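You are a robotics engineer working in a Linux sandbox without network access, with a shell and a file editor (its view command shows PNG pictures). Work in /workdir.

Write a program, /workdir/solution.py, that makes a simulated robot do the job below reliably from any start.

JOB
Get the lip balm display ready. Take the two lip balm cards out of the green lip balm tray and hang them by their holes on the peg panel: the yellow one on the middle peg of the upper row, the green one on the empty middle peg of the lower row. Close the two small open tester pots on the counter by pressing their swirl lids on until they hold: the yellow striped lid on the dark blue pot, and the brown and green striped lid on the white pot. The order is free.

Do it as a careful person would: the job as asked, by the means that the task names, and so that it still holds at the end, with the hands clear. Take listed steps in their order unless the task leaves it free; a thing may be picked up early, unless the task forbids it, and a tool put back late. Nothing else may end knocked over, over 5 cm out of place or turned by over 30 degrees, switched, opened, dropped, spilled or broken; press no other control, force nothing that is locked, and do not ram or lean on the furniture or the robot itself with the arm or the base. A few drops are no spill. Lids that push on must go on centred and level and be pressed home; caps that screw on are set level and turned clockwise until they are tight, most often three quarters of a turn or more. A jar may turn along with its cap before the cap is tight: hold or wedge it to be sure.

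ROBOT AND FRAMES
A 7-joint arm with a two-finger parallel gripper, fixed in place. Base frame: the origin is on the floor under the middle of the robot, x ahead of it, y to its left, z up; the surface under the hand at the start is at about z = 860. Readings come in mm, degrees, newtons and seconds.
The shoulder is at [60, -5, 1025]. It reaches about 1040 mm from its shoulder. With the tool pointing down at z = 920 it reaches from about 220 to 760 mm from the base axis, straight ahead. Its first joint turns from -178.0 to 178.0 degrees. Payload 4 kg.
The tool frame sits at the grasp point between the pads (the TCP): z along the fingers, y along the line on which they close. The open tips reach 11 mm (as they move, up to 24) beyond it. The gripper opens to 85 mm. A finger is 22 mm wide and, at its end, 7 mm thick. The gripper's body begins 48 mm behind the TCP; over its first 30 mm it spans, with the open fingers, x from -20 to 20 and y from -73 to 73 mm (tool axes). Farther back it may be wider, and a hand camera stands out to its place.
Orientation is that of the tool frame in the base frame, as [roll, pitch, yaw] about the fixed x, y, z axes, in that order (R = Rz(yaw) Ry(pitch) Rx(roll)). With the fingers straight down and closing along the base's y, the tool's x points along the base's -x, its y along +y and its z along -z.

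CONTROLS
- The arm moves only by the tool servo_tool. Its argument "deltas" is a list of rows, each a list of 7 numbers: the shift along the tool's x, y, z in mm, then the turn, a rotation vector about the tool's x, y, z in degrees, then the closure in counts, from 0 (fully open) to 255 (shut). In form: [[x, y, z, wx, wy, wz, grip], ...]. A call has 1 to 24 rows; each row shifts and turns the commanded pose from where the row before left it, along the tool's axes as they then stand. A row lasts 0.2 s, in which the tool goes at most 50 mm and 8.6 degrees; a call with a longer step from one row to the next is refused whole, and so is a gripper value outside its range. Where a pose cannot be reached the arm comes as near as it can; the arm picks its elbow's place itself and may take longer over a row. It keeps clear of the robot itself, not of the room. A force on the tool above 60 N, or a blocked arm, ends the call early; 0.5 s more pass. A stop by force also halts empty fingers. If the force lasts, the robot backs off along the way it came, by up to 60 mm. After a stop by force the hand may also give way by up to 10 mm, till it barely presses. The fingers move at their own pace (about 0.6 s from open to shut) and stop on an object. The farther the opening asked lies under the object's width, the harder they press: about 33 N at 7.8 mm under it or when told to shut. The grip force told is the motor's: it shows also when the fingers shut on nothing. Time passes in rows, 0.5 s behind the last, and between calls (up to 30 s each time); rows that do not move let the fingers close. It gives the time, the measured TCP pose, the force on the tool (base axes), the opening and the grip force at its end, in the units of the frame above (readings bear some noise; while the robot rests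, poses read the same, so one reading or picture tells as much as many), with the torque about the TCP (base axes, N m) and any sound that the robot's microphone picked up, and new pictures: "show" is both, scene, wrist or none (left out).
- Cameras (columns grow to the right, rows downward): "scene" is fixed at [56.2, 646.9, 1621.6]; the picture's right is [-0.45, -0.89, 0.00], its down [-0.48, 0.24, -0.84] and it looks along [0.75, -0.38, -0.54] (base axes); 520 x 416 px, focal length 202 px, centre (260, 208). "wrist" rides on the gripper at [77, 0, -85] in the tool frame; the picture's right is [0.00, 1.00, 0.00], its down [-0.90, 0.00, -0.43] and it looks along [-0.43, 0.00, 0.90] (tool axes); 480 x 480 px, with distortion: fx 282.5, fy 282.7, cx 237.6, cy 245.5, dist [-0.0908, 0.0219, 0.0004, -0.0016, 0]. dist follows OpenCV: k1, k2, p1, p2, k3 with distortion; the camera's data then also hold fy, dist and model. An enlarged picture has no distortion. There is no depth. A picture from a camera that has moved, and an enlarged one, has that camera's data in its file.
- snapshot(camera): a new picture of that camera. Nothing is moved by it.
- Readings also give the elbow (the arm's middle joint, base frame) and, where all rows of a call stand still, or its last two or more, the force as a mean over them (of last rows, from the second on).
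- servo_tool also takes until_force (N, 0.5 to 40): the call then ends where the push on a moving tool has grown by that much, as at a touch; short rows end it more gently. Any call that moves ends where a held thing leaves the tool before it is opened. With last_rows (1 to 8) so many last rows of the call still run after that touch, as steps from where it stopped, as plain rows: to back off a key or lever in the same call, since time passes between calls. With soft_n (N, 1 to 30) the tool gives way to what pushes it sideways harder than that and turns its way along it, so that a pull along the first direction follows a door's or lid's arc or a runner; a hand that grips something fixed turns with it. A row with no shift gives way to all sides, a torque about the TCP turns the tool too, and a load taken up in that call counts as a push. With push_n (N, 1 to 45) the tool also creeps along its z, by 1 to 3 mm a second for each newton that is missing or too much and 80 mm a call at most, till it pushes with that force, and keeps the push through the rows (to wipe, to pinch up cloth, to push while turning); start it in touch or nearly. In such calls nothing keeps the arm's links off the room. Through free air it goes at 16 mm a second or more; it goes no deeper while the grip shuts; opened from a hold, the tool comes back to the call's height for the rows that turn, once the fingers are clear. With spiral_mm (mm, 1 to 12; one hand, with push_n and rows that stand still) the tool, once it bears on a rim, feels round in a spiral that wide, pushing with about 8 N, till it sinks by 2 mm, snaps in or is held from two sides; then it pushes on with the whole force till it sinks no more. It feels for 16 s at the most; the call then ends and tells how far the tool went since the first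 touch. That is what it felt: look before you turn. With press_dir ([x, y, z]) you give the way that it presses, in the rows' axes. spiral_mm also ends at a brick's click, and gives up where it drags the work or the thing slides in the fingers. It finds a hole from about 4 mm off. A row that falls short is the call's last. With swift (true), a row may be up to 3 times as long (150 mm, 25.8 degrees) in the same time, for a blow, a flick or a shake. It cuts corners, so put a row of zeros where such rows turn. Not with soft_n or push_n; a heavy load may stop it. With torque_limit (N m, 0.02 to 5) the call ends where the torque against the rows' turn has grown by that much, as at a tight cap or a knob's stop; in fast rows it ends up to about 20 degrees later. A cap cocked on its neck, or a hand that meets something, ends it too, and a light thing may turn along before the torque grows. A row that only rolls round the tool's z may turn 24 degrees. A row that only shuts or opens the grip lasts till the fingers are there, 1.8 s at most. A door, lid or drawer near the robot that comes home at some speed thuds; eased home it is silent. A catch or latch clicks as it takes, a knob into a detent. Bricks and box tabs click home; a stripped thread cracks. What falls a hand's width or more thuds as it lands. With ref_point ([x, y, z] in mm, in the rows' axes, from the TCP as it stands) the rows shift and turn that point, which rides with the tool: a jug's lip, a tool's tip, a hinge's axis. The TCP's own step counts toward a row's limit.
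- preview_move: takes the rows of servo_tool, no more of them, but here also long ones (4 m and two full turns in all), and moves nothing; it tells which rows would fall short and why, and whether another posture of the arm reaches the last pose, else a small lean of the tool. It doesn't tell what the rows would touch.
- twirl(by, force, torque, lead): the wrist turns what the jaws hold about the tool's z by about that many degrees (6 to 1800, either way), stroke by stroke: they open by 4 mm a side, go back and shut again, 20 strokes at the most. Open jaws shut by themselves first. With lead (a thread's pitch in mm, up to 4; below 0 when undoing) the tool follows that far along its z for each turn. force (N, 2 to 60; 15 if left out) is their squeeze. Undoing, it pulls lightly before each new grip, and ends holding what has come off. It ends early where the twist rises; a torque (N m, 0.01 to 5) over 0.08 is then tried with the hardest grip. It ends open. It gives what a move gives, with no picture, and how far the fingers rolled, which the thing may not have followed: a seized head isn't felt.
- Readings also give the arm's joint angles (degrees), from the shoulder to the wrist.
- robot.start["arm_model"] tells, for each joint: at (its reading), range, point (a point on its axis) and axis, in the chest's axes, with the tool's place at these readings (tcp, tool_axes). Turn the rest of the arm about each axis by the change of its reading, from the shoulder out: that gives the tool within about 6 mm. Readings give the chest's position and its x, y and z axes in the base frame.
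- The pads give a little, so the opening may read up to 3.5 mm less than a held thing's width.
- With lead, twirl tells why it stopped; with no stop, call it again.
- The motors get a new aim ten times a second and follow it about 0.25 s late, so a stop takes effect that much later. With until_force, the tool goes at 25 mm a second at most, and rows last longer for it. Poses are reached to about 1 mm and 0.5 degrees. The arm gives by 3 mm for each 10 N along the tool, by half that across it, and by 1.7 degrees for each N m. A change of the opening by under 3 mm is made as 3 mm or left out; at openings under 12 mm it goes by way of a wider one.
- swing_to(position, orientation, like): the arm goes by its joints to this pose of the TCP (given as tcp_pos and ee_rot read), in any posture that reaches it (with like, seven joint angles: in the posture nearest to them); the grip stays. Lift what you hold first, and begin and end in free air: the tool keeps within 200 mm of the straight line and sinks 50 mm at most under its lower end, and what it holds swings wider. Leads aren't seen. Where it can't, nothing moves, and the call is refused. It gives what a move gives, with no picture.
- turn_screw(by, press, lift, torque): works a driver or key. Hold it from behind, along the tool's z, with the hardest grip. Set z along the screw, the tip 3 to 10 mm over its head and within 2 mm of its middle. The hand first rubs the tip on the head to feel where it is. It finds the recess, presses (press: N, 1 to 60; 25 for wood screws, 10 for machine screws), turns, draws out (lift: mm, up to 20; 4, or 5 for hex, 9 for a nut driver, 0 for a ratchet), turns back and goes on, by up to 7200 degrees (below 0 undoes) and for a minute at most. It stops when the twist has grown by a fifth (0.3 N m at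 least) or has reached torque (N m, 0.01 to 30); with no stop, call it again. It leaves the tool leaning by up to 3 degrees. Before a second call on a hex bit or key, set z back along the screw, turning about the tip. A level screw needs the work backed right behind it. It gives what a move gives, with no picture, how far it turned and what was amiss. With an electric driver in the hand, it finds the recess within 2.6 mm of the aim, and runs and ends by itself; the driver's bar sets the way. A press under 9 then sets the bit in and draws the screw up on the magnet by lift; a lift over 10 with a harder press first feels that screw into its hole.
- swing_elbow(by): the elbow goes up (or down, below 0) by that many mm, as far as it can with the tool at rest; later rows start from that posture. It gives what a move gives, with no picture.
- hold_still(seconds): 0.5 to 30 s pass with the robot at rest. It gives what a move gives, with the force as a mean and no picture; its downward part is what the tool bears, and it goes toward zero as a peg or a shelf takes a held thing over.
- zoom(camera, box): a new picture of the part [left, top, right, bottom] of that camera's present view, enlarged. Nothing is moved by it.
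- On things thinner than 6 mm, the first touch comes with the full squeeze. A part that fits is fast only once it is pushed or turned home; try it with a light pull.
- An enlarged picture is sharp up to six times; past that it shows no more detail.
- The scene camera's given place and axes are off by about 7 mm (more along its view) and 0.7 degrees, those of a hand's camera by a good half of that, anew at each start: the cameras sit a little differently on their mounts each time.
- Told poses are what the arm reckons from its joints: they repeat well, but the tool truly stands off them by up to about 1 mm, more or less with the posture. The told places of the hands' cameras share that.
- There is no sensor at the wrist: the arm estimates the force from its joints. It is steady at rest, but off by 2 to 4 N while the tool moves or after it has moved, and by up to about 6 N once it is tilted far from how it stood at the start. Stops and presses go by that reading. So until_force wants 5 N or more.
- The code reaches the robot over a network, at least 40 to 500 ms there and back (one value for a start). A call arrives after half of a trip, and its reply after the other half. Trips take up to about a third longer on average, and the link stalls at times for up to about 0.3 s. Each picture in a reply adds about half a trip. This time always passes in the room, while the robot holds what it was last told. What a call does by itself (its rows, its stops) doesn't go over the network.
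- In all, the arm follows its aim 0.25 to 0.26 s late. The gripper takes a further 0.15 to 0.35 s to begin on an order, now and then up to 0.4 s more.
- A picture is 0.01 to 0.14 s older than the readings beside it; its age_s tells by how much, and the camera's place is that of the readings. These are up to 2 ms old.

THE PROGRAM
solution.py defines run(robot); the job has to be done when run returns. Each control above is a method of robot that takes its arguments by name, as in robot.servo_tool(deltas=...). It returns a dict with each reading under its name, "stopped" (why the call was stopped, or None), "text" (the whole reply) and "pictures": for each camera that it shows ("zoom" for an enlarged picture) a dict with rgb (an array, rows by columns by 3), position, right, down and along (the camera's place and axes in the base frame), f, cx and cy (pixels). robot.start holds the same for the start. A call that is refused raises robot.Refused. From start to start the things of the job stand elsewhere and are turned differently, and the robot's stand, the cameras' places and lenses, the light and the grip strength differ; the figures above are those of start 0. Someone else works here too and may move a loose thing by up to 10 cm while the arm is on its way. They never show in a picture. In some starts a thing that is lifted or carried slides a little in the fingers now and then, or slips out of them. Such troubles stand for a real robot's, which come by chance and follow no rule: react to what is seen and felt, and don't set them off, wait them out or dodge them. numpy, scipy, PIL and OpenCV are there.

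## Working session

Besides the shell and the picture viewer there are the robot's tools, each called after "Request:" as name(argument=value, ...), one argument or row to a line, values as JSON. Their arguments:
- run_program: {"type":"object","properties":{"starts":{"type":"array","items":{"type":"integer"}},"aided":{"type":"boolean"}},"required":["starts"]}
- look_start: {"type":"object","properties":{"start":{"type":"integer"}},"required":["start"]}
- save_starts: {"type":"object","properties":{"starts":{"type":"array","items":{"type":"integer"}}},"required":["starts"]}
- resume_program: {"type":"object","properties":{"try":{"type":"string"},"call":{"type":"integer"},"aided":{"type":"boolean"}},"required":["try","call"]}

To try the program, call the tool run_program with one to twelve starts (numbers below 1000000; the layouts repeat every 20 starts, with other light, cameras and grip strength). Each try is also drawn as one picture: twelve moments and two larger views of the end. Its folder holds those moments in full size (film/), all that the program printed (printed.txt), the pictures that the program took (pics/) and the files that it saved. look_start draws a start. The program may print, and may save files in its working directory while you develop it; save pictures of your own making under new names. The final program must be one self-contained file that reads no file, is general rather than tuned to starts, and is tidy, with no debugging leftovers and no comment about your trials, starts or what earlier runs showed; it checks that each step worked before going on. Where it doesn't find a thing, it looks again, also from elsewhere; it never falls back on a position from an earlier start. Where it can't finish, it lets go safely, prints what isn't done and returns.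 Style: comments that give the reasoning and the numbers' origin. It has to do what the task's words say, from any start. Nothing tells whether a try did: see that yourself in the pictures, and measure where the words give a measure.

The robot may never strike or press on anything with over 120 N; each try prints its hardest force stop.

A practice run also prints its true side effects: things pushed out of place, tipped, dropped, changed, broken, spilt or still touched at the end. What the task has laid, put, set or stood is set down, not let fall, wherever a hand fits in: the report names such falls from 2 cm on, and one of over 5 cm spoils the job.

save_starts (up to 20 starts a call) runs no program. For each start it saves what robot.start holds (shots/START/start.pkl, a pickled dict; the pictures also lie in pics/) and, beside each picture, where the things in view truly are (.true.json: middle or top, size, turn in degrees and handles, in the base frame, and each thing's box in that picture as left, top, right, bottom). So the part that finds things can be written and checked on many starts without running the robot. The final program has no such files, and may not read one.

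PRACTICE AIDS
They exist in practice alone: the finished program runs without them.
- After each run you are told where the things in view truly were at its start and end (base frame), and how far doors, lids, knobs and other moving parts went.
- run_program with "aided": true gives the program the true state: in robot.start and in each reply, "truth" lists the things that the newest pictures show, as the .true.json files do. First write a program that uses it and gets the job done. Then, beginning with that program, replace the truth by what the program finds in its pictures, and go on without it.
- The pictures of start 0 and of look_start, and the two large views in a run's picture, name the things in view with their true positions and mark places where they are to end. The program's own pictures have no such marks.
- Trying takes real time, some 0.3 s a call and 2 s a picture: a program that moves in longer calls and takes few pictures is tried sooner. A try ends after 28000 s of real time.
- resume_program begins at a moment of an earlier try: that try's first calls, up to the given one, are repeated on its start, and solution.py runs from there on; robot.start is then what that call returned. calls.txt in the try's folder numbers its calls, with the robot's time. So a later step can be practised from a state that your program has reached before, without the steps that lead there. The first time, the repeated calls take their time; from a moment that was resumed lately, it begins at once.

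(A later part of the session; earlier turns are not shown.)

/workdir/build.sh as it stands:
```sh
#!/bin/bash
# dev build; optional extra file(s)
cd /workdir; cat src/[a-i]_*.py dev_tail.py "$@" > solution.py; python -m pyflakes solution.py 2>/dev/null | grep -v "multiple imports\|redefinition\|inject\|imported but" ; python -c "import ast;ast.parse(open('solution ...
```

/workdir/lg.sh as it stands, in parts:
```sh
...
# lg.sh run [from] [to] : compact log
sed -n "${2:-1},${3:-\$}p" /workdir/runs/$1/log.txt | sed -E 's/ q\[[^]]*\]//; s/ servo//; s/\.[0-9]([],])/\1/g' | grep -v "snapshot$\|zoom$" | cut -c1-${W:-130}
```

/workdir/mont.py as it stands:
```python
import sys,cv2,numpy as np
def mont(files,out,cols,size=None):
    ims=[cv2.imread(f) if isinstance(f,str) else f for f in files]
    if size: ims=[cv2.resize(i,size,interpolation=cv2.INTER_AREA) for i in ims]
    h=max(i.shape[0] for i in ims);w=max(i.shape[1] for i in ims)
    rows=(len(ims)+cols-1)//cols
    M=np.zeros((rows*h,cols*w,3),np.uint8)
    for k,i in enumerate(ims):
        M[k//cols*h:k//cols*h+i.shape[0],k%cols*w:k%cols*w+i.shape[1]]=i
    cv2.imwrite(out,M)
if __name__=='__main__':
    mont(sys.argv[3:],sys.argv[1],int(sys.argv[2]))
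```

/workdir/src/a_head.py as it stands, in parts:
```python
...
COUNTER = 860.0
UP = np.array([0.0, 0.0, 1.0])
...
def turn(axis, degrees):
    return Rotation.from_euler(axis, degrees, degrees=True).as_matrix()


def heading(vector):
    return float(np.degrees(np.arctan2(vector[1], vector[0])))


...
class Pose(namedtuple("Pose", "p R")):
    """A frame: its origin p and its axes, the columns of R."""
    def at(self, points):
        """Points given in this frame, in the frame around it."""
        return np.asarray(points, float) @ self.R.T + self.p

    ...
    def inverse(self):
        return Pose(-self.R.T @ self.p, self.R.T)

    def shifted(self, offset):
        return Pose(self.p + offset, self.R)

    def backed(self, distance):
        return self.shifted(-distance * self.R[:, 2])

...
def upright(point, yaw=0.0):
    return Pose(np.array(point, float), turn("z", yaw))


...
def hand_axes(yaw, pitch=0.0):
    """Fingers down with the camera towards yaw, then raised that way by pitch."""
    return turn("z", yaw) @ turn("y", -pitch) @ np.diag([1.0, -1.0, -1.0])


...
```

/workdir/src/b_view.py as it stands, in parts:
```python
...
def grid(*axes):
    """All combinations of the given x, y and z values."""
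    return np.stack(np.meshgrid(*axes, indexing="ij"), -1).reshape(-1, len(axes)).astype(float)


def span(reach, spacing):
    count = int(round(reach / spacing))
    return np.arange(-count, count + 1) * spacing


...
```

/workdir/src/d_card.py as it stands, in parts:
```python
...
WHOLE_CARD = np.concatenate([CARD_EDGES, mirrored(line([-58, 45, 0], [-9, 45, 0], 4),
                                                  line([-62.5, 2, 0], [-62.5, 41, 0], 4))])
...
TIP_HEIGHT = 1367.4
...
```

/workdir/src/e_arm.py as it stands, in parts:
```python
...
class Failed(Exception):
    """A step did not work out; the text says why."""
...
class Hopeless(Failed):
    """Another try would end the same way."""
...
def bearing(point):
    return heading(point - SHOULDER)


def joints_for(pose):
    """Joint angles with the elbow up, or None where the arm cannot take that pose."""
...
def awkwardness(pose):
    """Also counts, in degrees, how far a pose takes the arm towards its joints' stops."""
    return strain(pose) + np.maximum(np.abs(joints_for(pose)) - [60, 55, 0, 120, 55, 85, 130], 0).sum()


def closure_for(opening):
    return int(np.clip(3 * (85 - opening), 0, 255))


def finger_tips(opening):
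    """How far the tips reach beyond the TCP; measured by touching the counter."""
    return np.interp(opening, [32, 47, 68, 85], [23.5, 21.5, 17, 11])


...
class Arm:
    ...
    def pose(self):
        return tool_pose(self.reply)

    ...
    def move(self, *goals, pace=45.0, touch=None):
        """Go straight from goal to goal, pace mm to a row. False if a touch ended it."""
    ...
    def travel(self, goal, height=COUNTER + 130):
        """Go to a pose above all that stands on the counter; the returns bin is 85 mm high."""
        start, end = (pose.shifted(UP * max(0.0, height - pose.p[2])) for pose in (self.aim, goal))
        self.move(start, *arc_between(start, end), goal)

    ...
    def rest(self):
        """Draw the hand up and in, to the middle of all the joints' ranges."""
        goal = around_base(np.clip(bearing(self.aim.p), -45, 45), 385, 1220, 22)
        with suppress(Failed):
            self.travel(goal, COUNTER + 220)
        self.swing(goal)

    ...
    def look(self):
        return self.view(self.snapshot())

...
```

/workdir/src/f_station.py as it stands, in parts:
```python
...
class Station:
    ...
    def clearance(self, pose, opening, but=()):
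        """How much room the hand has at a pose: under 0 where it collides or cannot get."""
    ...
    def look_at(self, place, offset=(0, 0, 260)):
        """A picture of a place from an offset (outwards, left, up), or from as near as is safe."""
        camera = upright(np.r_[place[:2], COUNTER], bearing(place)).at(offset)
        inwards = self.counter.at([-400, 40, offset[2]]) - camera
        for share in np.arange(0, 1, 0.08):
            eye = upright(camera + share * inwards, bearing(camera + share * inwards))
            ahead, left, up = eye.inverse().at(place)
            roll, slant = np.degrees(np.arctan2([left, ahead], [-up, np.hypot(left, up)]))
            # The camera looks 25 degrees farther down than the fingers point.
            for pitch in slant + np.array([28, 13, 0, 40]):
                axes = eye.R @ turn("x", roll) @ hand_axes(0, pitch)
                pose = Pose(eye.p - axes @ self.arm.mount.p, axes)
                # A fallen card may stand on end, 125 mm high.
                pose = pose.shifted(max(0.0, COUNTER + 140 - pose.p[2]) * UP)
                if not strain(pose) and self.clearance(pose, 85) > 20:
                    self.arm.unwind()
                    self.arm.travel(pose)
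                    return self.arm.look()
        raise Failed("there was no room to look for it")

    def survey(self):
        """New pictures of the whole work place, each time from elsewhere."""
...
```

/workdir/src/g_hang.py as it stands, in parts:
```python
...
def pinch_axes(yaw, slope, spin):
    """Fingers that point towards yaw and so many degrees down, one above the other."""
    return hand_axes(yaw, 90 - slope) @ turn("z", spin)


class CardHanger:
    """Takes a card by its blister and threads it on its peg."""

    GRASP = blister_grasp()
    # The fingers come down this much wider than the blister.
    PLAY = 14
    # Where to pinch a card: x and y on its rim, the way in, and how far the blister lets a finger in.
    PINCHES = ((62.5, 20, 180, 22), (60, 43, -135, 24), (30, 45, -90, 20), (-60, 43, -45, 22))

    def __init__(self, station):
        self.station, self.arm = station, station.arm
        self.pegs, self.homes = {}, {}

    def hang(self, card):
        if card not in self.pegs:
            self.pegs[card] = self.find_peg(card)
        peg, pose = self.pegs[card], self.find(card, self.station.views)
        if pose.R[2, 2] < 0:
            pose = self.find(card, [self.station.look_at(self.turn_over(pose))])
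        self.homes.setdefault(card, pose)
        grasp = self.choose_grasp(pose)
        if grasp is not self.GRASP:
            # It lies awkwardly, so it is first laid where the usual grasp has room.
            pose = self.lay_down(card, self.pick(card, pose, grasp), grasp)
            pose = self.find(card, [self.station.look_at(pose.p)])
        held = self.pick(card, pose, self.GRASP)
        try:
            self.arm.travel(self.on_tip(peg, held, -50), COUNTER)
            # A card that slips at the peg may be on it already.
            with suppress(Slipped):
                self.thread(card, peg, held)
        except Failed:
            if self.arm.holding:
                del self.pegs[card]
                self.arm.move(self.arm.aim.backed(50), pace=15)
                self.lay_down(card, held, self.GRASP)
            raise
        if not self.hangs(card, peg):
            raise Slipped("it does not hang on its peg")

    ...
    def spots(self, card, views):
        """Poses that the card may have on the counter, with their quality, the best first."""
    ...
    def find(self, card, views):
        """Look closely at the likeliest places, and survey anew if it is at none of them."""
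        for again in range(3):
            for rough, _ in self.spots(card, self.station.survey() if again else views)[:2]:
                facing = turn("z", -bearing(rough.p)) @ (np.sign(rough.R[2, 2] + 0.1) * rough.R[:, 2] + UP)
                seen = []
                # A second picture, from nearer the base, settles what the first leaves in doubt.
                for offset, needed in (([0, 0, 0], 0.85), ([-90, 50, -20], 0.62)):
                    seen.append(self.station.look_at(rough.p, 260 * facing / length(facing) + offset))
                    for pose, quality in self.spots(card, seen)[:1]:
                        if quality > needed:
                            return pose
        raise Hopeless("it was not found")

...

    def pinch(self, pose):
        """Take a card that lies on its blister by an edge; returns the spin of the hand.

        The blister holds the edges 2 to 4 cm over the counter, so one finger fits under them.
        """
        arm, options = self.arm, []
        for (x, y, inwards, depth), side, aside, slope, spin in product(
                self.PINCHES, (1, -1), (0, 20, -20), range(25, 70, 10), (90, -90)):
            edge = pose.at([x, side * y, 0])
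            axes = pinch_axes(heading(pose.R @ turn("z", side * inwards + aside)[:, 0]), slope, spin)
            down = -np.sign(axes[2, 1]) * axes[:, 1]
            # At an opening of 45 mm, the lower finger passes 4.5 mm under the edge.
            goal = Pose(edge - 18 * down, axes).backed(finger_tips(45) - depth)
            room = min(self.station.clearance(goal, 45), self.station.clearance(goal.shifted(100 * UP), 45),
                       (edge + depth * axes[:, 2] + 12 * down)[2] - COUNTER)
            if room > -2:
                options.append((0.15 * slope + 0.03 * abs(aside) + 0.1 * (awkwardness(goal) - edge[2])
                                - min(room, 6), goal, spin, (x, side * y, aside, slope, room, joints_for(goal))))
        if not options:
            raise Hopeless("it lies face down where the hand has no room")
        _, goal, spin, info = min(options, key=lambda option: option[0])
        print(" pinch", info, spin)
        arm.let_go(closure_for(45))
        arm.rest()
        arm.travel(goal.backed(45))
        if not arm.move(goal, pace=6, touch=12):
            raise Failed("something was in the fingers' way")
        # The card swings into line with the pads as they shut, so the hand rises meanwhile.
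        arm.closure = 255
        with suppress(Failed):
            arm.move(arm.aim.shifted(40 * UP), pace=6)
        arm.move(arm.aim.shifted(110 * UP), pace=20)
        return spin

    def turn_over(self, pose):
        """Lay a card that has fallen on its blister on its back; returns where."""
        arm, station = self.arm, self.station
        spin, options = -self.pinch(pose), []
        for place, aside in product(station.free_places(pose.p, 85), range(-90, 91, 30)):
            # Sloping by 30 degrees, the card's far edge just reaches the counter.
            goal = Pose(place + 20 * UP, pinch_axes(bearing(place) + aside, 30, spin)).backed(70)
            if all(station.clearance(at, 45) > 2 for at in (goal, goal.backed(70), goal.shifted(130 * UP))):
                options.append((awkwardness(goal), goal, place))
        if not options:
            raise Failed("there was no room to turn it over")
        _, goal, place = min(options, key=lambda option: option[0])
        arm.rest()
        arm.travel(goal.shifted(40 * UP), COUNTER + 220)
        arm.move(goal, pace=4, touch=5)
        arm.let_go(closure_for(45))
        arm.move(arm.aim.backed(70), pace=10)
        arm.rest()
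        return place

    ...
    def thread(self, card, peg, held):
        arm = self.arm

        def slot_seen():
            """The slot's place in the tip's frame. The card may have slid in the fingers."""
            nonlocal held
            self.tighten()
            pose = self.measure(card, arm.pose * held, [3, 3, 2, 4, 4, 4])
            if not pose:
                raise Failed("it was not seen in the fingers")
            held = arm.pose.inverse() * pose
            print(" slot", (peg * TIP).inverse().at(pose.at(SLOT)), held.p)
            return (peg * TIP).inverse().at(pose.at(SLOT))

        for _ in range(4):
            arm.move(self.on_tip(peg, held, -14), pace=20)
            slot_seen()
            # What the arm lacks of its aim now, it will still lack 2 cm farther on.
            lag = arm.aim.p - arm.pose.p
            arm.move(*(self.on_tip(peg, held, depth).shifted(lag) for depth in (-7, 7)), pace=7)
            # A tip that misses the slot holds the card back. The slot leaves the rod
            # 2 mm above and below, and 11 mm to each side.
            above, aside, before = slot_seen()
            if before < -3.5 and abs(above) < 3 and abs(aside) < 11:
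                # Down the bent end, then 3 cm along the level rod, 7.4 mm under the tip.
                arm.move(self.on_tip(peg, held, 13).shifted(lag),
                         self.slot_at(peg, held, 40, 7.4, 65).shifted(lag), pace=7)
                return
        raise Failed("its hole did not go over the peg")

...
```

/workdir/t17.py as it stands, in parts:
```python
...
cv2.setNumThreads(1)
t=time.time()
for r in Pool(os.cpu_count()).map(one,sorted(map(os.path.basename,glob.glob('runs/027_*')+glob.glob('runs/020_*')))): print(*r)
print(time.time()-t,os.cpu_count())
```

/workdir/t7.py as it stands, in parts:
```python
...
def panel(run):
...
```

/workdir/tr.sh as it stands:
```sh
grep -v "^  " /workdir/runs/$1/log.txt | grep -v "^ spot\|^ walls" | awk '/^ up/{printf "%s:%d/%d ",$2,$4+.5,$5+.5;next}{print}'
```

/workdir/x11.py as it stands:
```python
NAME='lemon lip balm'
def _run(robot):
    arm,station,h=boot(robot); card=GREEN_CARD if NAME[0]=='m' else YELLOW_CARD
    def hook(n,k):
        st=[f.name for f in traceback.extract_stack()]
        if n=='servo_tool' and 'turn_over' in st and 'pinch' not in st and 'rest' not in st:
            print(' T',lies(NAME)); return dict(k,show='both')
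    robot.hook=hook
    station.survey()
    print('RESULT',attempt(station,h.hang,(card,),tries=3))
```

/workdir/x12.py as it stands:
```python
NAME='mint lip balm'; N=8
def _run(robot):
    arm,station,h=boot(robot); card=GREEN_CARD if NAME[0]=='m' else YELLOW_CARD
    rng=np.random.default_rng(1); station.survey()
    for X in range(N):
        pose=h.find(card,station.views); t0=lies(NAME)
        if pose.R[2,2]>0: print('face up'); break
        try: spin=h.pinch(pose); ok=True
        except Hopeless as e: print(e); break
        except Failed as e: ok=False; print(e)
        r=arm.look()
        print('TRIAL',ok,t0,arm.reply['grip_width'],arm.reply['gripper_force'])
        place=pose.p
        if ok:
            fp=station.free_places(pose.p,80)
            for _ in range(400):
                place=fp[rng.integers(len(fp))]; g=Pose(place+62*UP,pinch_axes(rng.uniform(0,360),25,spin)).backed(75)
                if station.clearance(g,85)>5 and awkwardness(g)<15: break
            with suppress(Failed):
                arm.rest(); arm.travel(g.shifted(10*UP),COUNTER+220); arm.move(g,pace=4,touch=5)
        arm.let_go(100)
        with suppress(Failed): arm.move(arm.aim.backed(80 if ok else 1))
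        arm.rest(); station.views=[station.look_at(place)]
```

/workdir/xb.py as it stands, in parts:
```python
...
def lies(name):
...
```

```bash
cd /workdir && python - <<'EOF'
s=open('src/g_hang.py').read()
a=s.index('        for (x, y, inwards, depth), side'); b=s.index('        arm.rest()\n        arm.travel(goal.backed(45))')
s=s[:a]+'''        for (x, y, inwards, depth), side, aside, slope, spin in product(
                self.PINCHES, (1, -1), (0, 20, -20), range(25, 90, 10), (90, -90)):
            edge = pose.at([x, side * y, 0])
            axes = pinch_axes(heading(pose.R @ turn("z", side * inwards + aside)[:, 0]), slope, spin)
            down = -np.sign(axes[2, 1]) * axes[:, 1]
            # The lower finger passes 4 mm under the edge, and the upper one stays over the card.
            opening = max(40, 4 + (2 + depth * axes[:, 2] @ pose.R[:, 2]) / max(down @ pose.R[:, 2], 0.01))
            goal = Pose(edge - (opening / 2 - 4) * down, axes).backed(finger_tips(opening) - depth)
            room = min(*(self.station.clearance(goal.shifted(up * UP), opening) for up in (0, 100)),
                       (edge + depth * axes[:, 2] + 11 * down)[2] - COUNTER)
            if room > -4 and opening < 85:
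                options.append((0.15 * slope + 0.03 * abs(aside) + 0.1 * (awkwardness(goal) - edge[2])
                                - min(room, 6), goal, opening, spin, (x, side * y, aside, slope, room, joints_for(goal))))
        if not options:
            raise Hopeless("it lies face down where the hand has no room")
        _, goal, opening, spin, info = min(options, key=lambda option: option[0])
        print(" pinch", len(options), info, opening, spin)
        arm.let_go(closure_for(opening))
'''+s[b:]
s=s.replace("arm.move(arm.aim.shifted(40 * UP), pace=6)\n        arm.move(arm.aim.shifted(110 * UP), pace=20)","arm.move(arm.aim.shifted(70 * UP), pace=6)\n        arm.move(arm.aim.shifted(80 * UP), pace=20)")
open('src/g_hang.py','w').write(s)
EOF
cat > t23.py <<'EOF'
exec(open('t_common.py').read())
# feasibility of pinches for face-down cards in the bin / anywhere
class St(Station):
    def __init__(s,panel,tray,bin_):
        s.panel=panel; s.counter=panel.shifted((COUNTER-TIP_HEIGHT)*UP); s.places={}
        s.boxes={'tray':s.counter*upright([*tray,0]),'bin':s.counter*upright([*bin_,0])}
class Stop(Exception): pass
class A:
    def let_go(s,c): raise Stop
st=St(upright([800,160,TIP_HEIGHT]),(-310,118),(-80,-52)); st.arm=A(); h=CardHanger(st)
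rng=np.random.default_rng(0); n=0
while n<16:
    R=turn('z',rng.uniform(0,360))@turn('x',180+rng.choice([13,-13]))
    p=st.boxes['bin']*Pose(np.array([rng.uniform(-55,55),rng.uniform(-40,40),34]),R)
    loc=st.boxes['bin'].inverse().at(p.at(WHOLE_CARD[:,0]))
    if np.abs(loc[:,0]).max()>97 or np.abs(loc[:,1]).max()>82: continue
    n+=1; print(st.boxes['bin'].inverse().at(p.p)[:2].round(),round(heading(R[:,0])),end=' ')
    try: h.pinch(p)
    except Stop: pass
    except Hopeless as e: print('none')
EOF
time python t23.py | sed 's/np.float64//g' | cut -c1-170
```

```text
[40.  3.] -97  pinch 26 (30, 45, 0, 65, (12.713935200698302), array([  10.78,   40.14,    0.  ,   79.  ,   12.43,   37.61, -116.41])) 40 90
[16.  9.] 45  pinch 2 (-60, -43, 20, 85, (1.1119795698165547), array([   9.3 ,   50.01,    0.  ,   56.77,    2.6 ,   68.87, -119.83])) 84.00212608171894 90
[24.  2.] 49 none
[-8. 10.] 180 none
[-4. 21.] -2  pinch 4 (30, 45, 20, 75, (-0.28429686490773065), array([  2.33,  56.47,   0.  ,  42.29, -14.08,  75.31, -21.7 ])) 47.298435440684024 90
[ 3. 23.] 179 none
[28.  1.] -101 none
[3. 2.] -152  pinch 12 (30, 45, 0, 85, (9.69172198168917), array([11.85, 51.05,  0.  , 53.44,  4.99, 74.15, 15.05])) 72.02580669850458 -90
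[-2. -6.] -2  pinch 2 (-60, -43, 20, 85, (3.874447890612359), array([12.59, 49.42,  0.  , 57.98,  5.17, 71.73,  9.25])) 84.00212608171893 -90
[-15.  -7.] 81 none
[-45.  -9.] -84 none
[-3. -6.] 27 none
[-7.  7.] -89 none
[ 7. -1.] -49  pinch 4 (30, 45, 20, 85, (0.6034242067913596), array([  5.01,  56.67,   0.  ,  41.82,  -1.34,  76.69, -74.58])) 75.37864506869491 90
[-31.   5.] -76 none
[23. 17.] 4  pinch 10 (-60, 43, 20, 75, (8.503988111832413), array([  5.4 ,  44.57,   0.  ,  67.75,  -7.29,  54.09, -63.02])) 68.82883128760504 90
real	0m4.180s
user	0m4.055s
sys	0m0.063s
```

```bash
cd /workdir && sed -i 's/range(25, 90, 10), (90, -90))/self.SLOPES, (90, -90))/; s/^    PLAY = 14/    PLAY = 14\n    SLOPES = range(25, 90, 10)/' src/g_hang.py && python - <<'EOF'
s=open('/workdir/x12.py').read()
s=s.replace("N=8","N=9").replace("        pose=h.find(","        h.SLOPES=[(65,75,85)[X%3]]\n        pose=h.find(").replace("except Hopeless as e: print(e); break","except Hopeless as e: print(e); continue")
open('/workdir/x12.py','w').write(s)
EOF
./build.sh xb.py x12.py
```

```text
(no output)
```

Request:
resume_program(
  try="034_start24",
  call=68,
  aided=true,
)

```text
start 24: the program ran to its end; ended at 290 s after 65 calls; force stops 0; side effects: none; picture: runs/052_start24/film.png
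truly, at the start (base frame, mm): lemon lip balm middle [563.0, 287.0, 880.0], turned -89.0 degrees; upper middle peg top [868.0, 110.0, 1360.0], turned -90.0 degrees; mint lip balm middle [563.0, 185.0, 880.0], turned -89.0 degrees; lower middle peg top [845.0, 110.0, 1180.0], turned -90.0 degrees; lemon lip balm tester middle [401.0, 203.0, 866.0], turned 87.0 degrees; mint lip balm tester middle [350.0, 135.0, 866.0], turned 81.0 degrees; price checker switch middle [456.0, -162.0, 899.0], turned to 12.0 degrees (shut -12.0, open 12.0); void key middle [456.0, -240.0, 898.0], slid to -0.0 (shut 0.0, open 3.0); clear key middle [456.0, -300.0, 898.0], slid to -0.0 (shut 0.0, open 3.0); mint swirl lid middle [310.0, -50.0, 873.0], turned -90.0 degrees; lip balm tray middle [563.0, 180.0, 890.0], turned -90.0 degrees; returns bin middle [793.0, 10.0, 902.0], turned -90.0 degrees; mint lip balm middle [864.0, -110.0, 1307.0], turned -90.0 degrees
truly, at the end (base frame, mm): lemon lip balm middle [838.0, 110.0, 1307.0], turned -90.0 degrees; upper middle peg top [868.0, 110.0, 1360.0], turned -90.0 degrees; mint lip balm middle [347.0, 228.0, 876.0], turned 177.0 degrees; lower middle peg top [845.0, 110.0, 1180.0], turned -90.0 degrees; lemon lip balm tester middle [401.0, 203.0, 866.0], turned 87.0 degrees; mint lip balm tester middle [350.0, 135.0, 866.0], turned 81.0 degrees; lip balm tray middle [563.0, 180.0, 890.0], turned -90.0 degrees; lemon swirl lid middle [310.0, 330.0, 873.0], turned -90.0 degrees; memo pad middle [623.0, 571.0, 926.0], turned -90.0 degrees; memo pad middle [610.0, 575.0, 926.0], turned -90.0 degrees; mint swirl lid middle [310.0, -50.0, 873.0], turned -90.0 degrees; memo pad middle [636.0, 575.0, 926.0], turned -90.0 degrees; memo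 pad middle [649.0, 571.0, 926.0], turned -90.0 degrees; returns bin middle [793.0, 10.0, 902.0], turned -90.0 degrees; memo pad middle [662.0, 575.0, 926.0], turned -90.0 degrees; memo pad box middle [623.0, 588.0, 916.0], turned -90.0 degrees
truly, parts that move: price checker switch turns from -12 (shut) to 12 (open) degrees: 12 at the start, 12 to 12 on the way, 12 at the end; void key slides from 0 (shut) to 3 (open) mm: -0 at the start, -0 to -0 on the way, -0 at the end; clear key slides from 0 (shut) to 3 (open) mm: -0 at the start, -0 to -0 on the way, -0 at the end
TRIAL True ([782.0, 230.0, 876.0], 89.0, 167) 0.7 33.1
TRIAL True ([310.0, 224.0, 876.0], 159.0, 167) 0.0 30.2
Traceback (most recent call last):
<run_path>.Failed: there was no room to look for it
 calls 65 t 289.0
```

```bash
cd /workdir && R=$(ls runs | tail -1); ./tr.sh $R | sed 's/np.float64//g; s/array([^)]*)//' | cut -c1-150; grep " pinch servo" runs/$R/log.txt | grep -v "g0\.[0-9] q" | sed -E 's/ q\[[^]]*\]//; s/ servo//; s/\.[0-9]([],])/\1/g' | cut -c1-120
```

```text
 pinch 8 (-60, 43, 0, 65, (11.125729485490524), ) 40 90
TRIAL True ([782.0, 230.0, 876.0], 89.0, 167) 0.7 33.1
 pinch 21 (30, 45, 0, 75, (17.134579366009575), ) 48.17668288627325 90
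TRIAL True ([310.0, 224.0, 876.0], 159.0, 167) 0.0 30.2
Traceback (most recent call last):
<run_path>.Failed: there was no room to look for it
  31 pinch t211.4 p[731, 203, 981] r[-155, -0, -46] F[-2, 2, -0] w0.7 g32.8   
  32 pinch t213.3 p[731, 203, 1061] r[-155, -0, -46] F[0, 3, -1] w0.7 g33.1   
  51 pinch t258.3 p[340, 244, 976] r[-165, -0, 68] F[-1, 2, -1] w0.0 g29.5 stopped in row 12: the held thing left the to
  52 pinch t261.0 p[339, 244, 1055] r[-165, -0, 68] F[-0, 1, -2] w0.0 g30.2   
```

```bash
cd /workdir && R=$(ls runs | tail -1); tail -32 runs/$R/log.txt | sed -E 's/ servo//; s/\.[0-9]([],])/\1/g' | cut -c1-140
```

```text
  50 pinch t254.8 p[340, 244, 906] r[-165, 0, 68] F[-1, 1, 0] w48.8 g0.1 q[34, 24, 4, 106, -15, 60, 47]   
  51 pinch t258.3 p[340, 244, 976] r[-165, -0, 68] F[-1, 2, -1] w0.0 g29.5 q[34, 19, 4, 99, -14, 72, 44] stopped in row 12: the held thing l
  52 pinch t261.0 p[339, 244, 1055] r[-165, -0, 68] F[-0, 1, -2] w0.0 g30.2 q[34, 15, 3, 89, -13, 85, 40]   
  53 _run snapshot
TRIAL True ([310, 224, 876], 159, 167) 0.0 30.2
  54 rest t264.1 p[349, 253, 1219] r[-179, -22, 41] F[-2, 2, 2] w0.0 g29.8 q[39, -5, -2, 84, -1, 79, 1]   
  55 rest swing t265.2 p[350, 253, 1220] r[-179, -22, 41] F[-1, 2, 1] w0.0 g29.1 q[39, -5, -2, 84, -1, 80, 1]   
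  56 _run t268.9 p[450, 332, 963] r[-115, -0, 19] F[-1, 0, 0] w0.0 g29.7 q[13, 43, 9, 98, -69, 82, 52]   
  57 _run t270.4 p[449, 332, 954] r[-115, -0, 19] F[-1, 2, 2] w0.0 g29.8 q[13, 44, 8, 98, -69, 82, 53]   
  58 _run t272.2 p[449, 332, 954] r[-115, -0, 19] F[-1, 2, 2] w51.4 g0.0 q[13, 44, 8, 98, -69, 82, 53]   
  59 _run t274.3 p[473, 264, 987] r[-115, -0, 19] F[-1, 2, -0] w51.4 g0.1 q[6, 42, 10, 93, -63, 90, 50]   
  60 rest t278.5 p[384, 207, 1219] r[-179, -21, 32] F[-0, 2, 1] w51.4 g0.0 q[35, -5, 2, 84, 0, 80, 0]   
  61 rest swing t279.8 p[384, 207, 1219] r[-179, -21, 32] F[-0, 2, 0] w51.4 g0.1 q[35, -5, 2, 84, 0, 80, 0]   
  62 look_at t282.7 p[407, 377, 1009] r[179, -27, 47] F[-1, 0, 0] w51.4 g0.1 q[43, 13, -6, 106, 4, 33, -3]   
  63 look_at snapshot
 spot [567.6 343.3 892] [-0.9 -0.  -0] [-0.  -1.   0] 0.53
  64 look_at t289.0 p[513, 232, 999] r[-129, -17, -1] F[-1, 3, -0] w51.4 g0.0 q[-17, 25, -22, 112, -63, 46, 52]   
  65 look_at snapshot
 spot [652.1 453.6 889. ] [ 0.4  0.8 -0] [-0.1 -0.5 -0] 0.54
 spot [570.8 423.9 907] [ 0.4 -0.8  0] [ 0.1 -0.5 -0] 0.49
Traceback (most recent call last):
  File "solution.py", line 1541, in run
    try: _run(SPY)
         ~~~~^^^^^
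  File "solution.py", line 1562, in _run
    pose=h.find(card,station.views); t0=lies(NAME)
  File "solution.py", line 1066, in find
    seen.append(self.station.look_at(rough.p, 260 * facing / length(facing) + offset))
                ~~~~~~~~~~~~~~~~~~~~^^^^^^^^^^^^^^^^^^^^^^^^^^^^^^^^^^^^^^^^^^^^^^^^^
  File "solution.py", line 922, in look_at
    raise Failed("there was no room to look for it")
<run_path>.Failed: there was no room to look for it
```

```bash
cd /workdir && python - <<'EOF'
s=open('src/f_station.py').read()
s=s.replace("inwards = self.counter.at([-400, 40, offset[2]]) - camera","inwards = self.counter.at([-400, 40, max(offset[2], 260)]) - camera")
s=s.replace('''        raise Failed("there was no room to look for it")
''','''        self.arm.rest()
        return self.arm.look()
''')
open('src/f_station.py','w').write(s)
s=open('src/g_hang.py').read()
s=s.replace('''            for rough, _ in self.spots(card, self.station.survey() if again else views)[:2]:
''','''            spots = self.spots(card, self.station.survey() if again else views)
            for rough in [pose for pose, quality in spots[:2] if again or quality > 0.6]:
''')
open('src/g_hang.py','w').write(s)
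EOF
sed -i 's/(65,75,85)\[X%3\]/(75,65,85)[X%3]/; s/default_rng(1)/default_rng(2)/' x12.py; ./build.sh xb.py x12.py
```

```text
(no output)
```

Request:
resume_program(
  try="034_start24",
  call=68,
  aided=true,
)

```text
start 24: the program ran to its end; ended at 624 s after 209 calls; force stops 0; side effects: none; picture: runs/053_start24/film.png
truly, at the start (base frame, mm): lemon lip balm middle [563.0, 287.0, 880.0], turned -89.0 degrees; upper middle peg top [868.0, 110.0, 1360.0], turned -90.0 degrees; mint lip balm middle [563.0, 185.0, 880.0], turned -89.0 degrees; lower middle peg top [845.0, 110.0, 1180.0], turned -90.0 degrees; lemon lip balm tester middle [401.0, 203.0, 866.0], turned 87.0 degrees; mint lip balm tester middle [350.0, 135.0, 866.0], turned 81.0 degrees; price checker switch middle [456.0, -162.0, 899.0], turned to 12.0 degrees (shut -12.0, open 12.0); void key middle [456.0, -240.0, 898.0], slid to -0.0 (shut 0.0, open 3.0); clear key middle [456.0, -300.0, 898.0], slid to -0.0 (shut 0.0, open 3.0); mint swirl lid middle [310.0, -50.0, 873.0], turned -90.0 degrees; lip balm tray middle [563.0, 180.0, 890.0], turned -90.0 degrees; returns bin middle [793.0, 10.0, 902.0], turned -90.0 degrees; mint lip balm middle [864.0, -110.0, 1307.0], turned -90.0 degrees
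truly, at the end (base frame, mm): lemon lip balm middle [838.0, 110.0, 1307.0], turned -90.0 degrees; upper middle peg top [868.0, 110.0, 1360.0], turned -90.0 degrees; mint lip balm middle [271.0, 170.0, 876.0], turned 140.0 degrees; lower middle peg top [845.0, 110.0, 1180.0], turned -90.0 degrees; lemon lip balm tester middle [357.0, 214.0, 866.0], turned 84.0 degrees; mint lip balm tester middle [360.0, 99.0, 866.0], turned 81.0 degrees; lemon swirl lid middle [310.0, 330.0, 873.0], turned -90.0 degrees; mint swirl lid middle [310.0, -50.0, 873.0], turned -90.0 degrees; lip balm tray middle [563.0, 180.0, 890.0], turned -90.0 degrees
truly, parts that move: price checker switch turns from -12 (shut) to 12 (open) degrees: 12 at the start, 12 to 12 on the way, 12 at the end; void key slides from 0 (shut) to 3 (open) mm: -0 at the start, -0 to -0 on the way, -0 at the end; clear key slides from 0 (shut) to 3 (open) mm: -0 at the start, -0 to -0 on the way, -0 at the end; label printer lid turns from 0 (shut) to 110 (open) degrees: -0 at the start, -0 to -0 on the way, -0 at the end
.0, 875.0], 143.0, 161) 0.0 32.9
TRIAL True ([358.0, 223.0, 875.0], 158.0, 160) 0.7 32.9
TRIAL True ([337.0, 77.0, 876.0], 104.0, 167) 0.7 33.1
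TRIAL True ([267.0, 174.0, 876.0], 169.0, 167) 0.7 33.7
 calls 209 t 623.3
```

```bash
cd /workdir && R=$(ls runs | tail -1); ./tr.sh $R | sed 's/np.float64//g; s/array([^)]*)//' | cut -c1-150; grep " pinch servo" runs/$R/log.txt | grep -v "g0\.[0-9] q" | sed -E 's/ q\[[^]]*\]//; s/ servo//; s/\.[0-9]([],])/\1/g' | cut -c1-120
```

```text
 pinch 6 (-60, 43, 0, 75, (19.425599119457843), ) 55.27433588853946 -90
TRIAL True ([782.0, 230.0, 876.0], 89.0, 167) 0.7 33.3
 pinch 16 (-60, 43, 0, 65, (17.28546863049985), ) 40 90
TRIAL True ([271.0, -182.0, 876.0], -112.0, 167) 0.7 33.4
 pinch 7 (-60, 43, -20, 85, (12.92400318716625), ) 79.28078673396756 -90
TRIAL True ([263.0, -110.0, 876.0], -103.0, 167) 0.7 33.5
 pinch 11 (-60, 43, 0, 75, (19.439151623837915), ) 54.58850687523783 90
TRIAL True ([234.0, -200.0, 876.0], -121.0, 167) 0.7 33.1
 pinch 24 (-60, 43, 0, 65, (18.097864340260116), ) 40 90
the arm did not get through (stopped in row 1: the held thing left the tool; the commanded pose is now the measured one)
TRIAL False ([287.0, 238.0, 876.0], -179.0, 167) 0.0 33.1
 pinch 11 (-60, -43, 0, 85, (28.22957744767689), ) 62.29249082077484 90
TRIAL True ([343.0, 219.0, 875.0], 143.0, 161) 0.0 32.9
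 pinch 15 (30, -45, 0, 75, (14.673533066809174), ) 40 -90
TRIAL True ([358.0, 223.0, 875.0], 158.0, 160) 0.7 32.9
 pinch 26 (30, 45, 0, 65, (16.97846489056849), ) 40 90
TRIAL True ([337.0, 77.0, 876.0], 104.0, 167) 0.7 33.1
 pinch 8 (30, 45, 0, 85, (19.318914253459297), ) 77.04512954060517 90
TRIAL True ([267.0, 174.0, 876.0], 169.0, 167) 0.7 33.7
  31 pinch t207.9 p[738, 210, 977] r[164, 0, 133] F[-1, 2, 1] w0.7 g33.9   
  32 pinch t209.6 p[737, 209, 1055] r[165, 0, 133] F[-0, 3, -1] w0.7 g33.3   
  52 pinch t257.1 p[328, -172, 980] r[-155, 0, 111] F[0, 2, -0] w0.7 g33.4   
  53 pinch t258.8 p[328, -173, 1061] r[-155, 0, 111] F[-0, 2, -0] w0.7 g33.4   
  73 pinch t316.0 p[313, -114, 941] r[174, -0, -38] F[2, 5, 23] w10.0 g40.1 stopped in row 7: the held thing left the to
  74 pinch t317.9 p[308, -114, 1010] r[174, -0, -38] F[-0, 2, 0] w0.7 g33.5   
  93 pinch t361.6 p[279, -203, 945] r[-163, 0, 102] F[-2, 3, 1] w9.6 g40.6 stopped in row 7: the held thing left the too
  94 pinch t363.5 p[278, -202, 1022] r[-164, 0, 102] F[-2, 2, -1] w0.7 g33.1   
  114 pinch t412.7 p[314, 189, 992] r[-155, 0, 45] F[-2, 1, -0] w0.0 g33.1 stopped in row 1: the held thing left the too
  129 pinch t443.1 p[307, 200, 945] r[-175, 0, -80] F[-0, 2, 0] w0.0 g33.1 stopped in row 7: the held thing left the too
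  130 pinch t444.8 p[306, 200, 1026] r[-175, 0, -80] F[-1, 1, -0] w0.0 g32.9   
  157 pinch t513.8 p[346, 262, 976] r[165, 0, 68] F[-1, 3, -1] w0.7 g33.3   
  158 pinch t515.7 p[346, 262, 1056] r[165, 0, 68] F[-3, 0, -1] w0.7 g32.9   
  177 pinch t557.2 p[372, 58, 979] r[-155, 0, 14] F[-2, 1, -1] w0.7 g32.8   
  178 pinch t559.1 p[372, 59, 1059] r[-155, 0, 14] F[-3, 2, -0] w0.7 g33.1   
  197 pinch t600.8 p[277, 202, 933] r[-173, -0, 79] F[-1, -8, 27] w13.7 g40.9 stopped in row 6: the held thing left the 
  198 pinch t602.7 p[275, 205, 1002] r[-175, -0, 79] F[-0, 3, 0] w0.7 g33.7   
```

```bash
cd /workdir && python - <<'EOF'
s=open('src/g_hang.py').read()
a=s.index('    def pinch('); b=s.index('    def turn_over(')
s=s[:a]+'''    def choose_pinch(self, pose):
        """For a card on its blister: the hand's pose, opening and spin at an edge, or None.

        The blister holds the edges 2 to 4 cm over the counter, so one finger fits under them.
        """
        options = []
        for (x, y, inwards, depth), side, aside, slope, spin in product(
                self.PINCHES, (1, -1), (0, 20, -20), range(25, 90, 10), (90, -90)):
            edge = pose.at([x, side * y, 0])
            axes = pinch_axes(heading(pose.R @ turn("z", side * inwards + aside)[:, 0]), slope, spin)
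            down = -np.sign(axes[2, 1]) * axes[:, 1]
            # The lower finger passes 4 mm under the edge, and the upper one stays over the card.
            opening = max(40, 4 + (2 + depth * axes[:, 2] @ pose.R[:, 2]) / max(down @ pose.R[:, 2], 0.01))
            goal = Pose(edge - (opening / 2 - 4) * down, axes).backed(finger_tips(opening) - depth)
            if opening < 85 and (edge + depth * axes[:, 2] + 11 * down)[2] > COUNTER:
                room = min(self.station.clearance(goal.shifted(up * UP), opening) for up in (0, 100))
                if room > -4:
                    effort = 0.15 * slope + 0.03 * abs(aside) + 0.1 * (awkwardness(goal) - edge[2])
                    options.append((effort - min(room, 6), (goal, opening, spin)))
        return min(options, key=lambda option: option[0], default=(0, None))[1]

    def drag(self, pose):
        """Slide a card on its blister, with the finger tips on its back, to where it can be pinched."""
        arm, station = self.arm, self.station
        middle, obstacles = pose.at([-18, 0, 0]), station.obstacles()
        ways = sorted(grid(span(60, 15), span(60, 15), span(45, 15)), key=length)
        for x, y, spin in ways[1:]:
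            shift = upright(middle + station.counter.R @ [x, y, 0], spin) * upright(-middle)
            blocked = np.all(np.abs((shift * pose).inverse().at(obstacles)) < [62, 45, 40], 1).any()
            if blocked or not self.choose_pinch(shift * pose):
                continue
            print(" drag", x, y, spin)
            for pitch in (0, 15, 30):
                over = Pose(middle, hand_axes(bearing(middle), pitch)).backed(finger_tips(10))
                if min(station.clearance(at, 10) for at in (over, shift * over)) > 0:
                    arm.let_go(closure_for(10))
                    arm.travel(over.shifted(12 * UP))
                    arm.move(over.shifted(-8 * UP), pace=2, touch=6)
                    arm.move(shift * arm.aim.shifted(-UP), pace=6)
                    arm.move(arm.aim.shifted(60 * UP))
                    return (shift * pose).p
        raise Hopeless("it lies face down where the hand has no room")

    def pinch(self, goal, opening):
        arm = self.arm
        arm.let_go(closure_for(opening))
        arm.rest()
        arm.travel(goal.backed(45))
        if not arm.move(goal, pace=6, touch=12):
            raise Failed("something was in the fingers' way")
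        # The card swings into line with the pads as they shut, so the hand rises meanwhile.
        # That swing may stop the arm, as if the card had left it.
        arm.closure = 255
        with suppress(Failed):
            arm.move(arm.aim.shifted(70 * UP), pace=6)
        arm.move(goal.shifted(170 * UP), pace=20)

'''+s[b:]
s=s.replace('''        spin, options = -self.pinch(pose), []
''','''        pinch = self.choose_pinch(pose)
        if not pinch:
            return self.drag(pose)
        self.pinch(*pinch[:2])
        spin, options = -pinch[2], []
''')
s=s.replace('''        if pose.R[2, 2] < 0:
            pose = self.find(card, [self.station.look_at(self.turn_over(pose))])
''','''        for _ in range(4):
            if pose.R[2, 2] < 0:
                pose = self.find(card, [self.station.look_at(self.turn_over(pose))])
        if pose.R[2, 2] < 0:
            raise Hopeless("it could not be turned face up")
''')
s=s.replace("    SLOPES = range(25, 90, 10)\n","")
open('src/g_hang.py','w').write(s)
s=open('t23.py').read()
s=s.replace("    try: h.pinch(p)","    t=time.time()\n    try:\n        if h.choose_pinch(p): print('direct'); continue\n        h.drag(p)").replace("except Stop: pass","except Stop: print('     t',round(time.time()-t,1))").replace("n=0","n=0; import time").replace("n<16","n<24")
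open('t23.py','w').write(s)
EOF
time python t23.py | tr '\n' ';' | sed 's/;     t/ t/g; s/;/\n/g'
```

```text
[40.  3.] -97 direct
[16.  9.] 45 direct
[24.  2.] 49  drag 15.0 0.0 30.0 t 1.3
[-8. 10.] 180  drag 0.0 -15.0 0.0 t 0.6
[-4. 21.] -2 direct
[ 3. 23.] 179  drag 15.0 0.0 0.0 t 0.9
[28.  1.] -101  drag 0.0 0.0 15.0 t 0.7
[3. 2.] -152 direct
[-2. -6.] -2 direct
[-15.  -7.] 81  drag -15.0 15.0 15.0 t 1.7
[-45.  -9.] -84  drag 15.0 0.0 15.0 t 1.0
[-3. -6.] 27  drag -15.0 15.0 -15.0 t 1.6
[-7.  7.] -89  drag -15.0 0.0 -15.0 t 1.4
[ 7. -1.] -49 direct
[-31.   5.] -76  drag 0.0 0.0 -15.0 t 0.4
[23. 17.] 4 direct
[10. 16.] -27  drag 0.0 -30.0 15.0 t 2.1
[-45.  -6.] -91  drag 15.0 0.0 15.0 t 1.7
[-36.   7.] 95  drag 15.0 0.0 -15.0 t 1.2
[ 4. 14.] -152 direct
[14. -7.] -86 direct
[21.  7.] -139 direct
[19.  2.] 70 direct
[-1. -2.] -57 direct
real	0m16.770s
user	0m16.898s
sys	0m0.044s
```

```bash
cd /workdir && python - <<'EOF'
s=open('src/g_hang.py').read()
s=s.replace("def choose_pinch(self, pose):","def choose_pinch(self, pose, needed=-4):").replace("                if room > -4:\n                    effort = 0.15","                if room > needed:\n                    effort = 0.15")
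s=s.replace("not self.choose_pinch(shift * pose):","not self.choose_pinch(shift * pose, 10):")
s=s.replace("        self.pinch(*pinch[:2])\n","        print(\" pinch\", pinch[0].R[:, 2], pinch[1:])\n        self.pinch(*pinch[:2])\n")
open('src/g_hang.py','w').write(s)
EOF
python t23.py | tr '\n' ';' | sed 's/;     t/ t/g; s/;/\n/g' | grep -v direct; sed -i "s/and 'pinch' not in st and 'rest' not in st/and 'rest' not in st and 'travel' not in st/; s/show='both'/show='wrist'/" x11.py; ./build.sh xb.py x11.py; sed -n '72,90p' runs/031_start108/log.txt | cut -c1-40 | grep withdraw;  sed -n '403,419p' runs/031_start108/log.txt | cut -c1-40 | grep withdraw; sed -n '71,87p' runs/031_start103/log.txt | cut -c1-40 | grep withdraw
```

```text
[24.  2.] 49  drag 0.0 30.0 -45.0 t 4.5
[-8. 10.] 180  drag 0.0 -15.0 15.0 t 2.6
[ 3. 23.] 179  drag 0.0 -30.0 15.0 t 5.1
[28.  1.] -101 none
[-15.  -7.] 81 none
[-45.  -9.] -84  drag 30.0 0.0 15.0 t 2.4
[-3. -6.] 27  drag -30.0 30.0 -30.0 t 6.3
[-7.  7.] -89  drag -15.0 0.0 -15.0 t 1.3
[-31.   5.] -76  drag 0.0 0.0 -15.0 t 0.4
[10. 16.] -27  drag 15.0 -30.0 45.0 t 5.9
[-45.  -6.] -91  drag 30.0 15.0 15.0 t 4.0
[-36.   7.] 95  drag 15.0 0.0 -30.0 t 2.3
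  53 withdraw servo t111.3 p[639.2, -342
  54 withdraw servo t113.0 p[604.5, -308
  262 withdraw servo t531.9 p[642.1, -34
  263 withdraw servo t533.4 p[606.6, -30
  53 withdraw servo t99.2 p[746.6, 163.3
  54 withdraw servo t100.6 p[697.4, 163.
```

Request:
resume_program(
  try="031_start100",
  call=34,
  aided=true,
)

```text
start 100: the program ran to its end; ended at 314 s after 100 calls; force stops 0; side effects: none; picture: runs/054_start100/film.png
truly, at the start (base frame, mm): lemon lip balm middle [490.0, 385.0, 880.0], turned -89.0 degrees; upper middle peg top [868.0, 160.0, 1360.0], turned -90.0 degrees; mint lip balm middle [490.0, 283.0, 880.0], turned -89.0 degrees; lower middle peg top [845.0, 160.0, 1180.0], turned -90.0 degrees; lemon lip balm tester middle [348.0, 312.0, 866.0], turned -24.0 degrees; mint lip balm tester middle [265.0, 88.0, 866.0], turned -31.0 degrees; price checker switch middle [456.0, -112.0, 899.0], turned to 12.0 degrees (shut -12.0, open 12.0); void key middle [456.0, -190.0, 898.0], slid to -0.0 (shut 0.0, open 3.0); clear key middle [456.0, -250.0, 898.0], slid to -0.0 (shut 0.0, open 3.0); mint swirl lid middle [310.0, 0.0, 873.0], turned -90.0 degrees; returns bin middle [720.0, 108.0, 902.0], turned -90.0 degrees; mint lip balm middle [864.0, -60.0, 1307.0], turned -90.0 degrees; label printer lid middle [648.0, -450.0, 950.0], turned to -0.0 degrees (shut 0.0, open 110.0); lip balm tray middle [490.0, 278.0, 890.0], turned -90.0 degrees
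truly, at the end (base frame, mm): lemon lip balm middle [705.0, 89.0, 879.0], turned 99.0 degrees; upper middle peg top [868.0, 160.0, 1360.0], turned -90.0 degrees; mint lip balm middle [490.0, 283.0, 880.0], turned -89.0 degrees; lower middle peg top [845.0, 160.0, 1180.0], turned -90.0 degrees; lemon lip balm tester middle [348.0, 312.0, 866.0], turned -24.0 degrees; mint lip balm tester middle [265.0, 88.0, 866.0], turned -31.0 degrees; returns bin middle [723.0, 110.0, 902.0], turned -90.0 degrees; lip balm tray middle [490.0, 278.0, 890.0], turned -90.0 degrees; lemon lip balm middle [910.0, 160.0, 1307.0], turned -90.0 degrees; mint lip balm middle [864.0, -60.0, 1307.0], turned -90.0 degrees; lemon lip balm middle [864.0, 380.0, 1127.0], turned -90.0 degrees; mint lip balm middle [910.0, -60.0, 1307.0], turned -90.0 degrees; lemon lip balm middle [910.0, 380.0, 1127.0], turned -90.0 degrees; void key middle [456.0, -190.0, 898.0], slid to -0.0 (shut 0.0, open 3.0); top stock chest drawer middle [494.0, 290.0, 744.0], slid to 0.0 (shut 0.0, open 615.0); mint swirl lid middle [310.0, 0.0, 873.0], turned -90.0 degrees
truly, parts that move: price checker switch turns from -12 (shut) to 12 (open) degrees: 12 at the start, 12 to 12 on the way, 12 at the end; void key slides from 0 (shut) to 3 (open) mm: -0 at the start, -0 to -0 on the way, -0 at the end; clear key slides from 0 (shut) to 3 (open) mm: -0 at the start, -0 to -0 on the way, -0 at the end; label printer lid turns from 0 (shut) to 110 (open) degrees: -0 at the start, -0 to -0 on the way, -0 at the end; top stock chest drawer slides from 0 (shut) to 615 (open) mm: 0 at the start, 0 to 0 on the way, 0 at the end; print key slides from 0 (shut) to 3 (open) mm: -0 at the start, -0 to -0 on the way, -0 at the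 end; second stock chest drawer slides from 0 (shut) to 615 (open) mm: 0 at the start, 0 to 0 on the way, 0 at the end
yellow card: it could not be turned face up
RESULT it could not be turned face up
 calls 100 t 314.1
```

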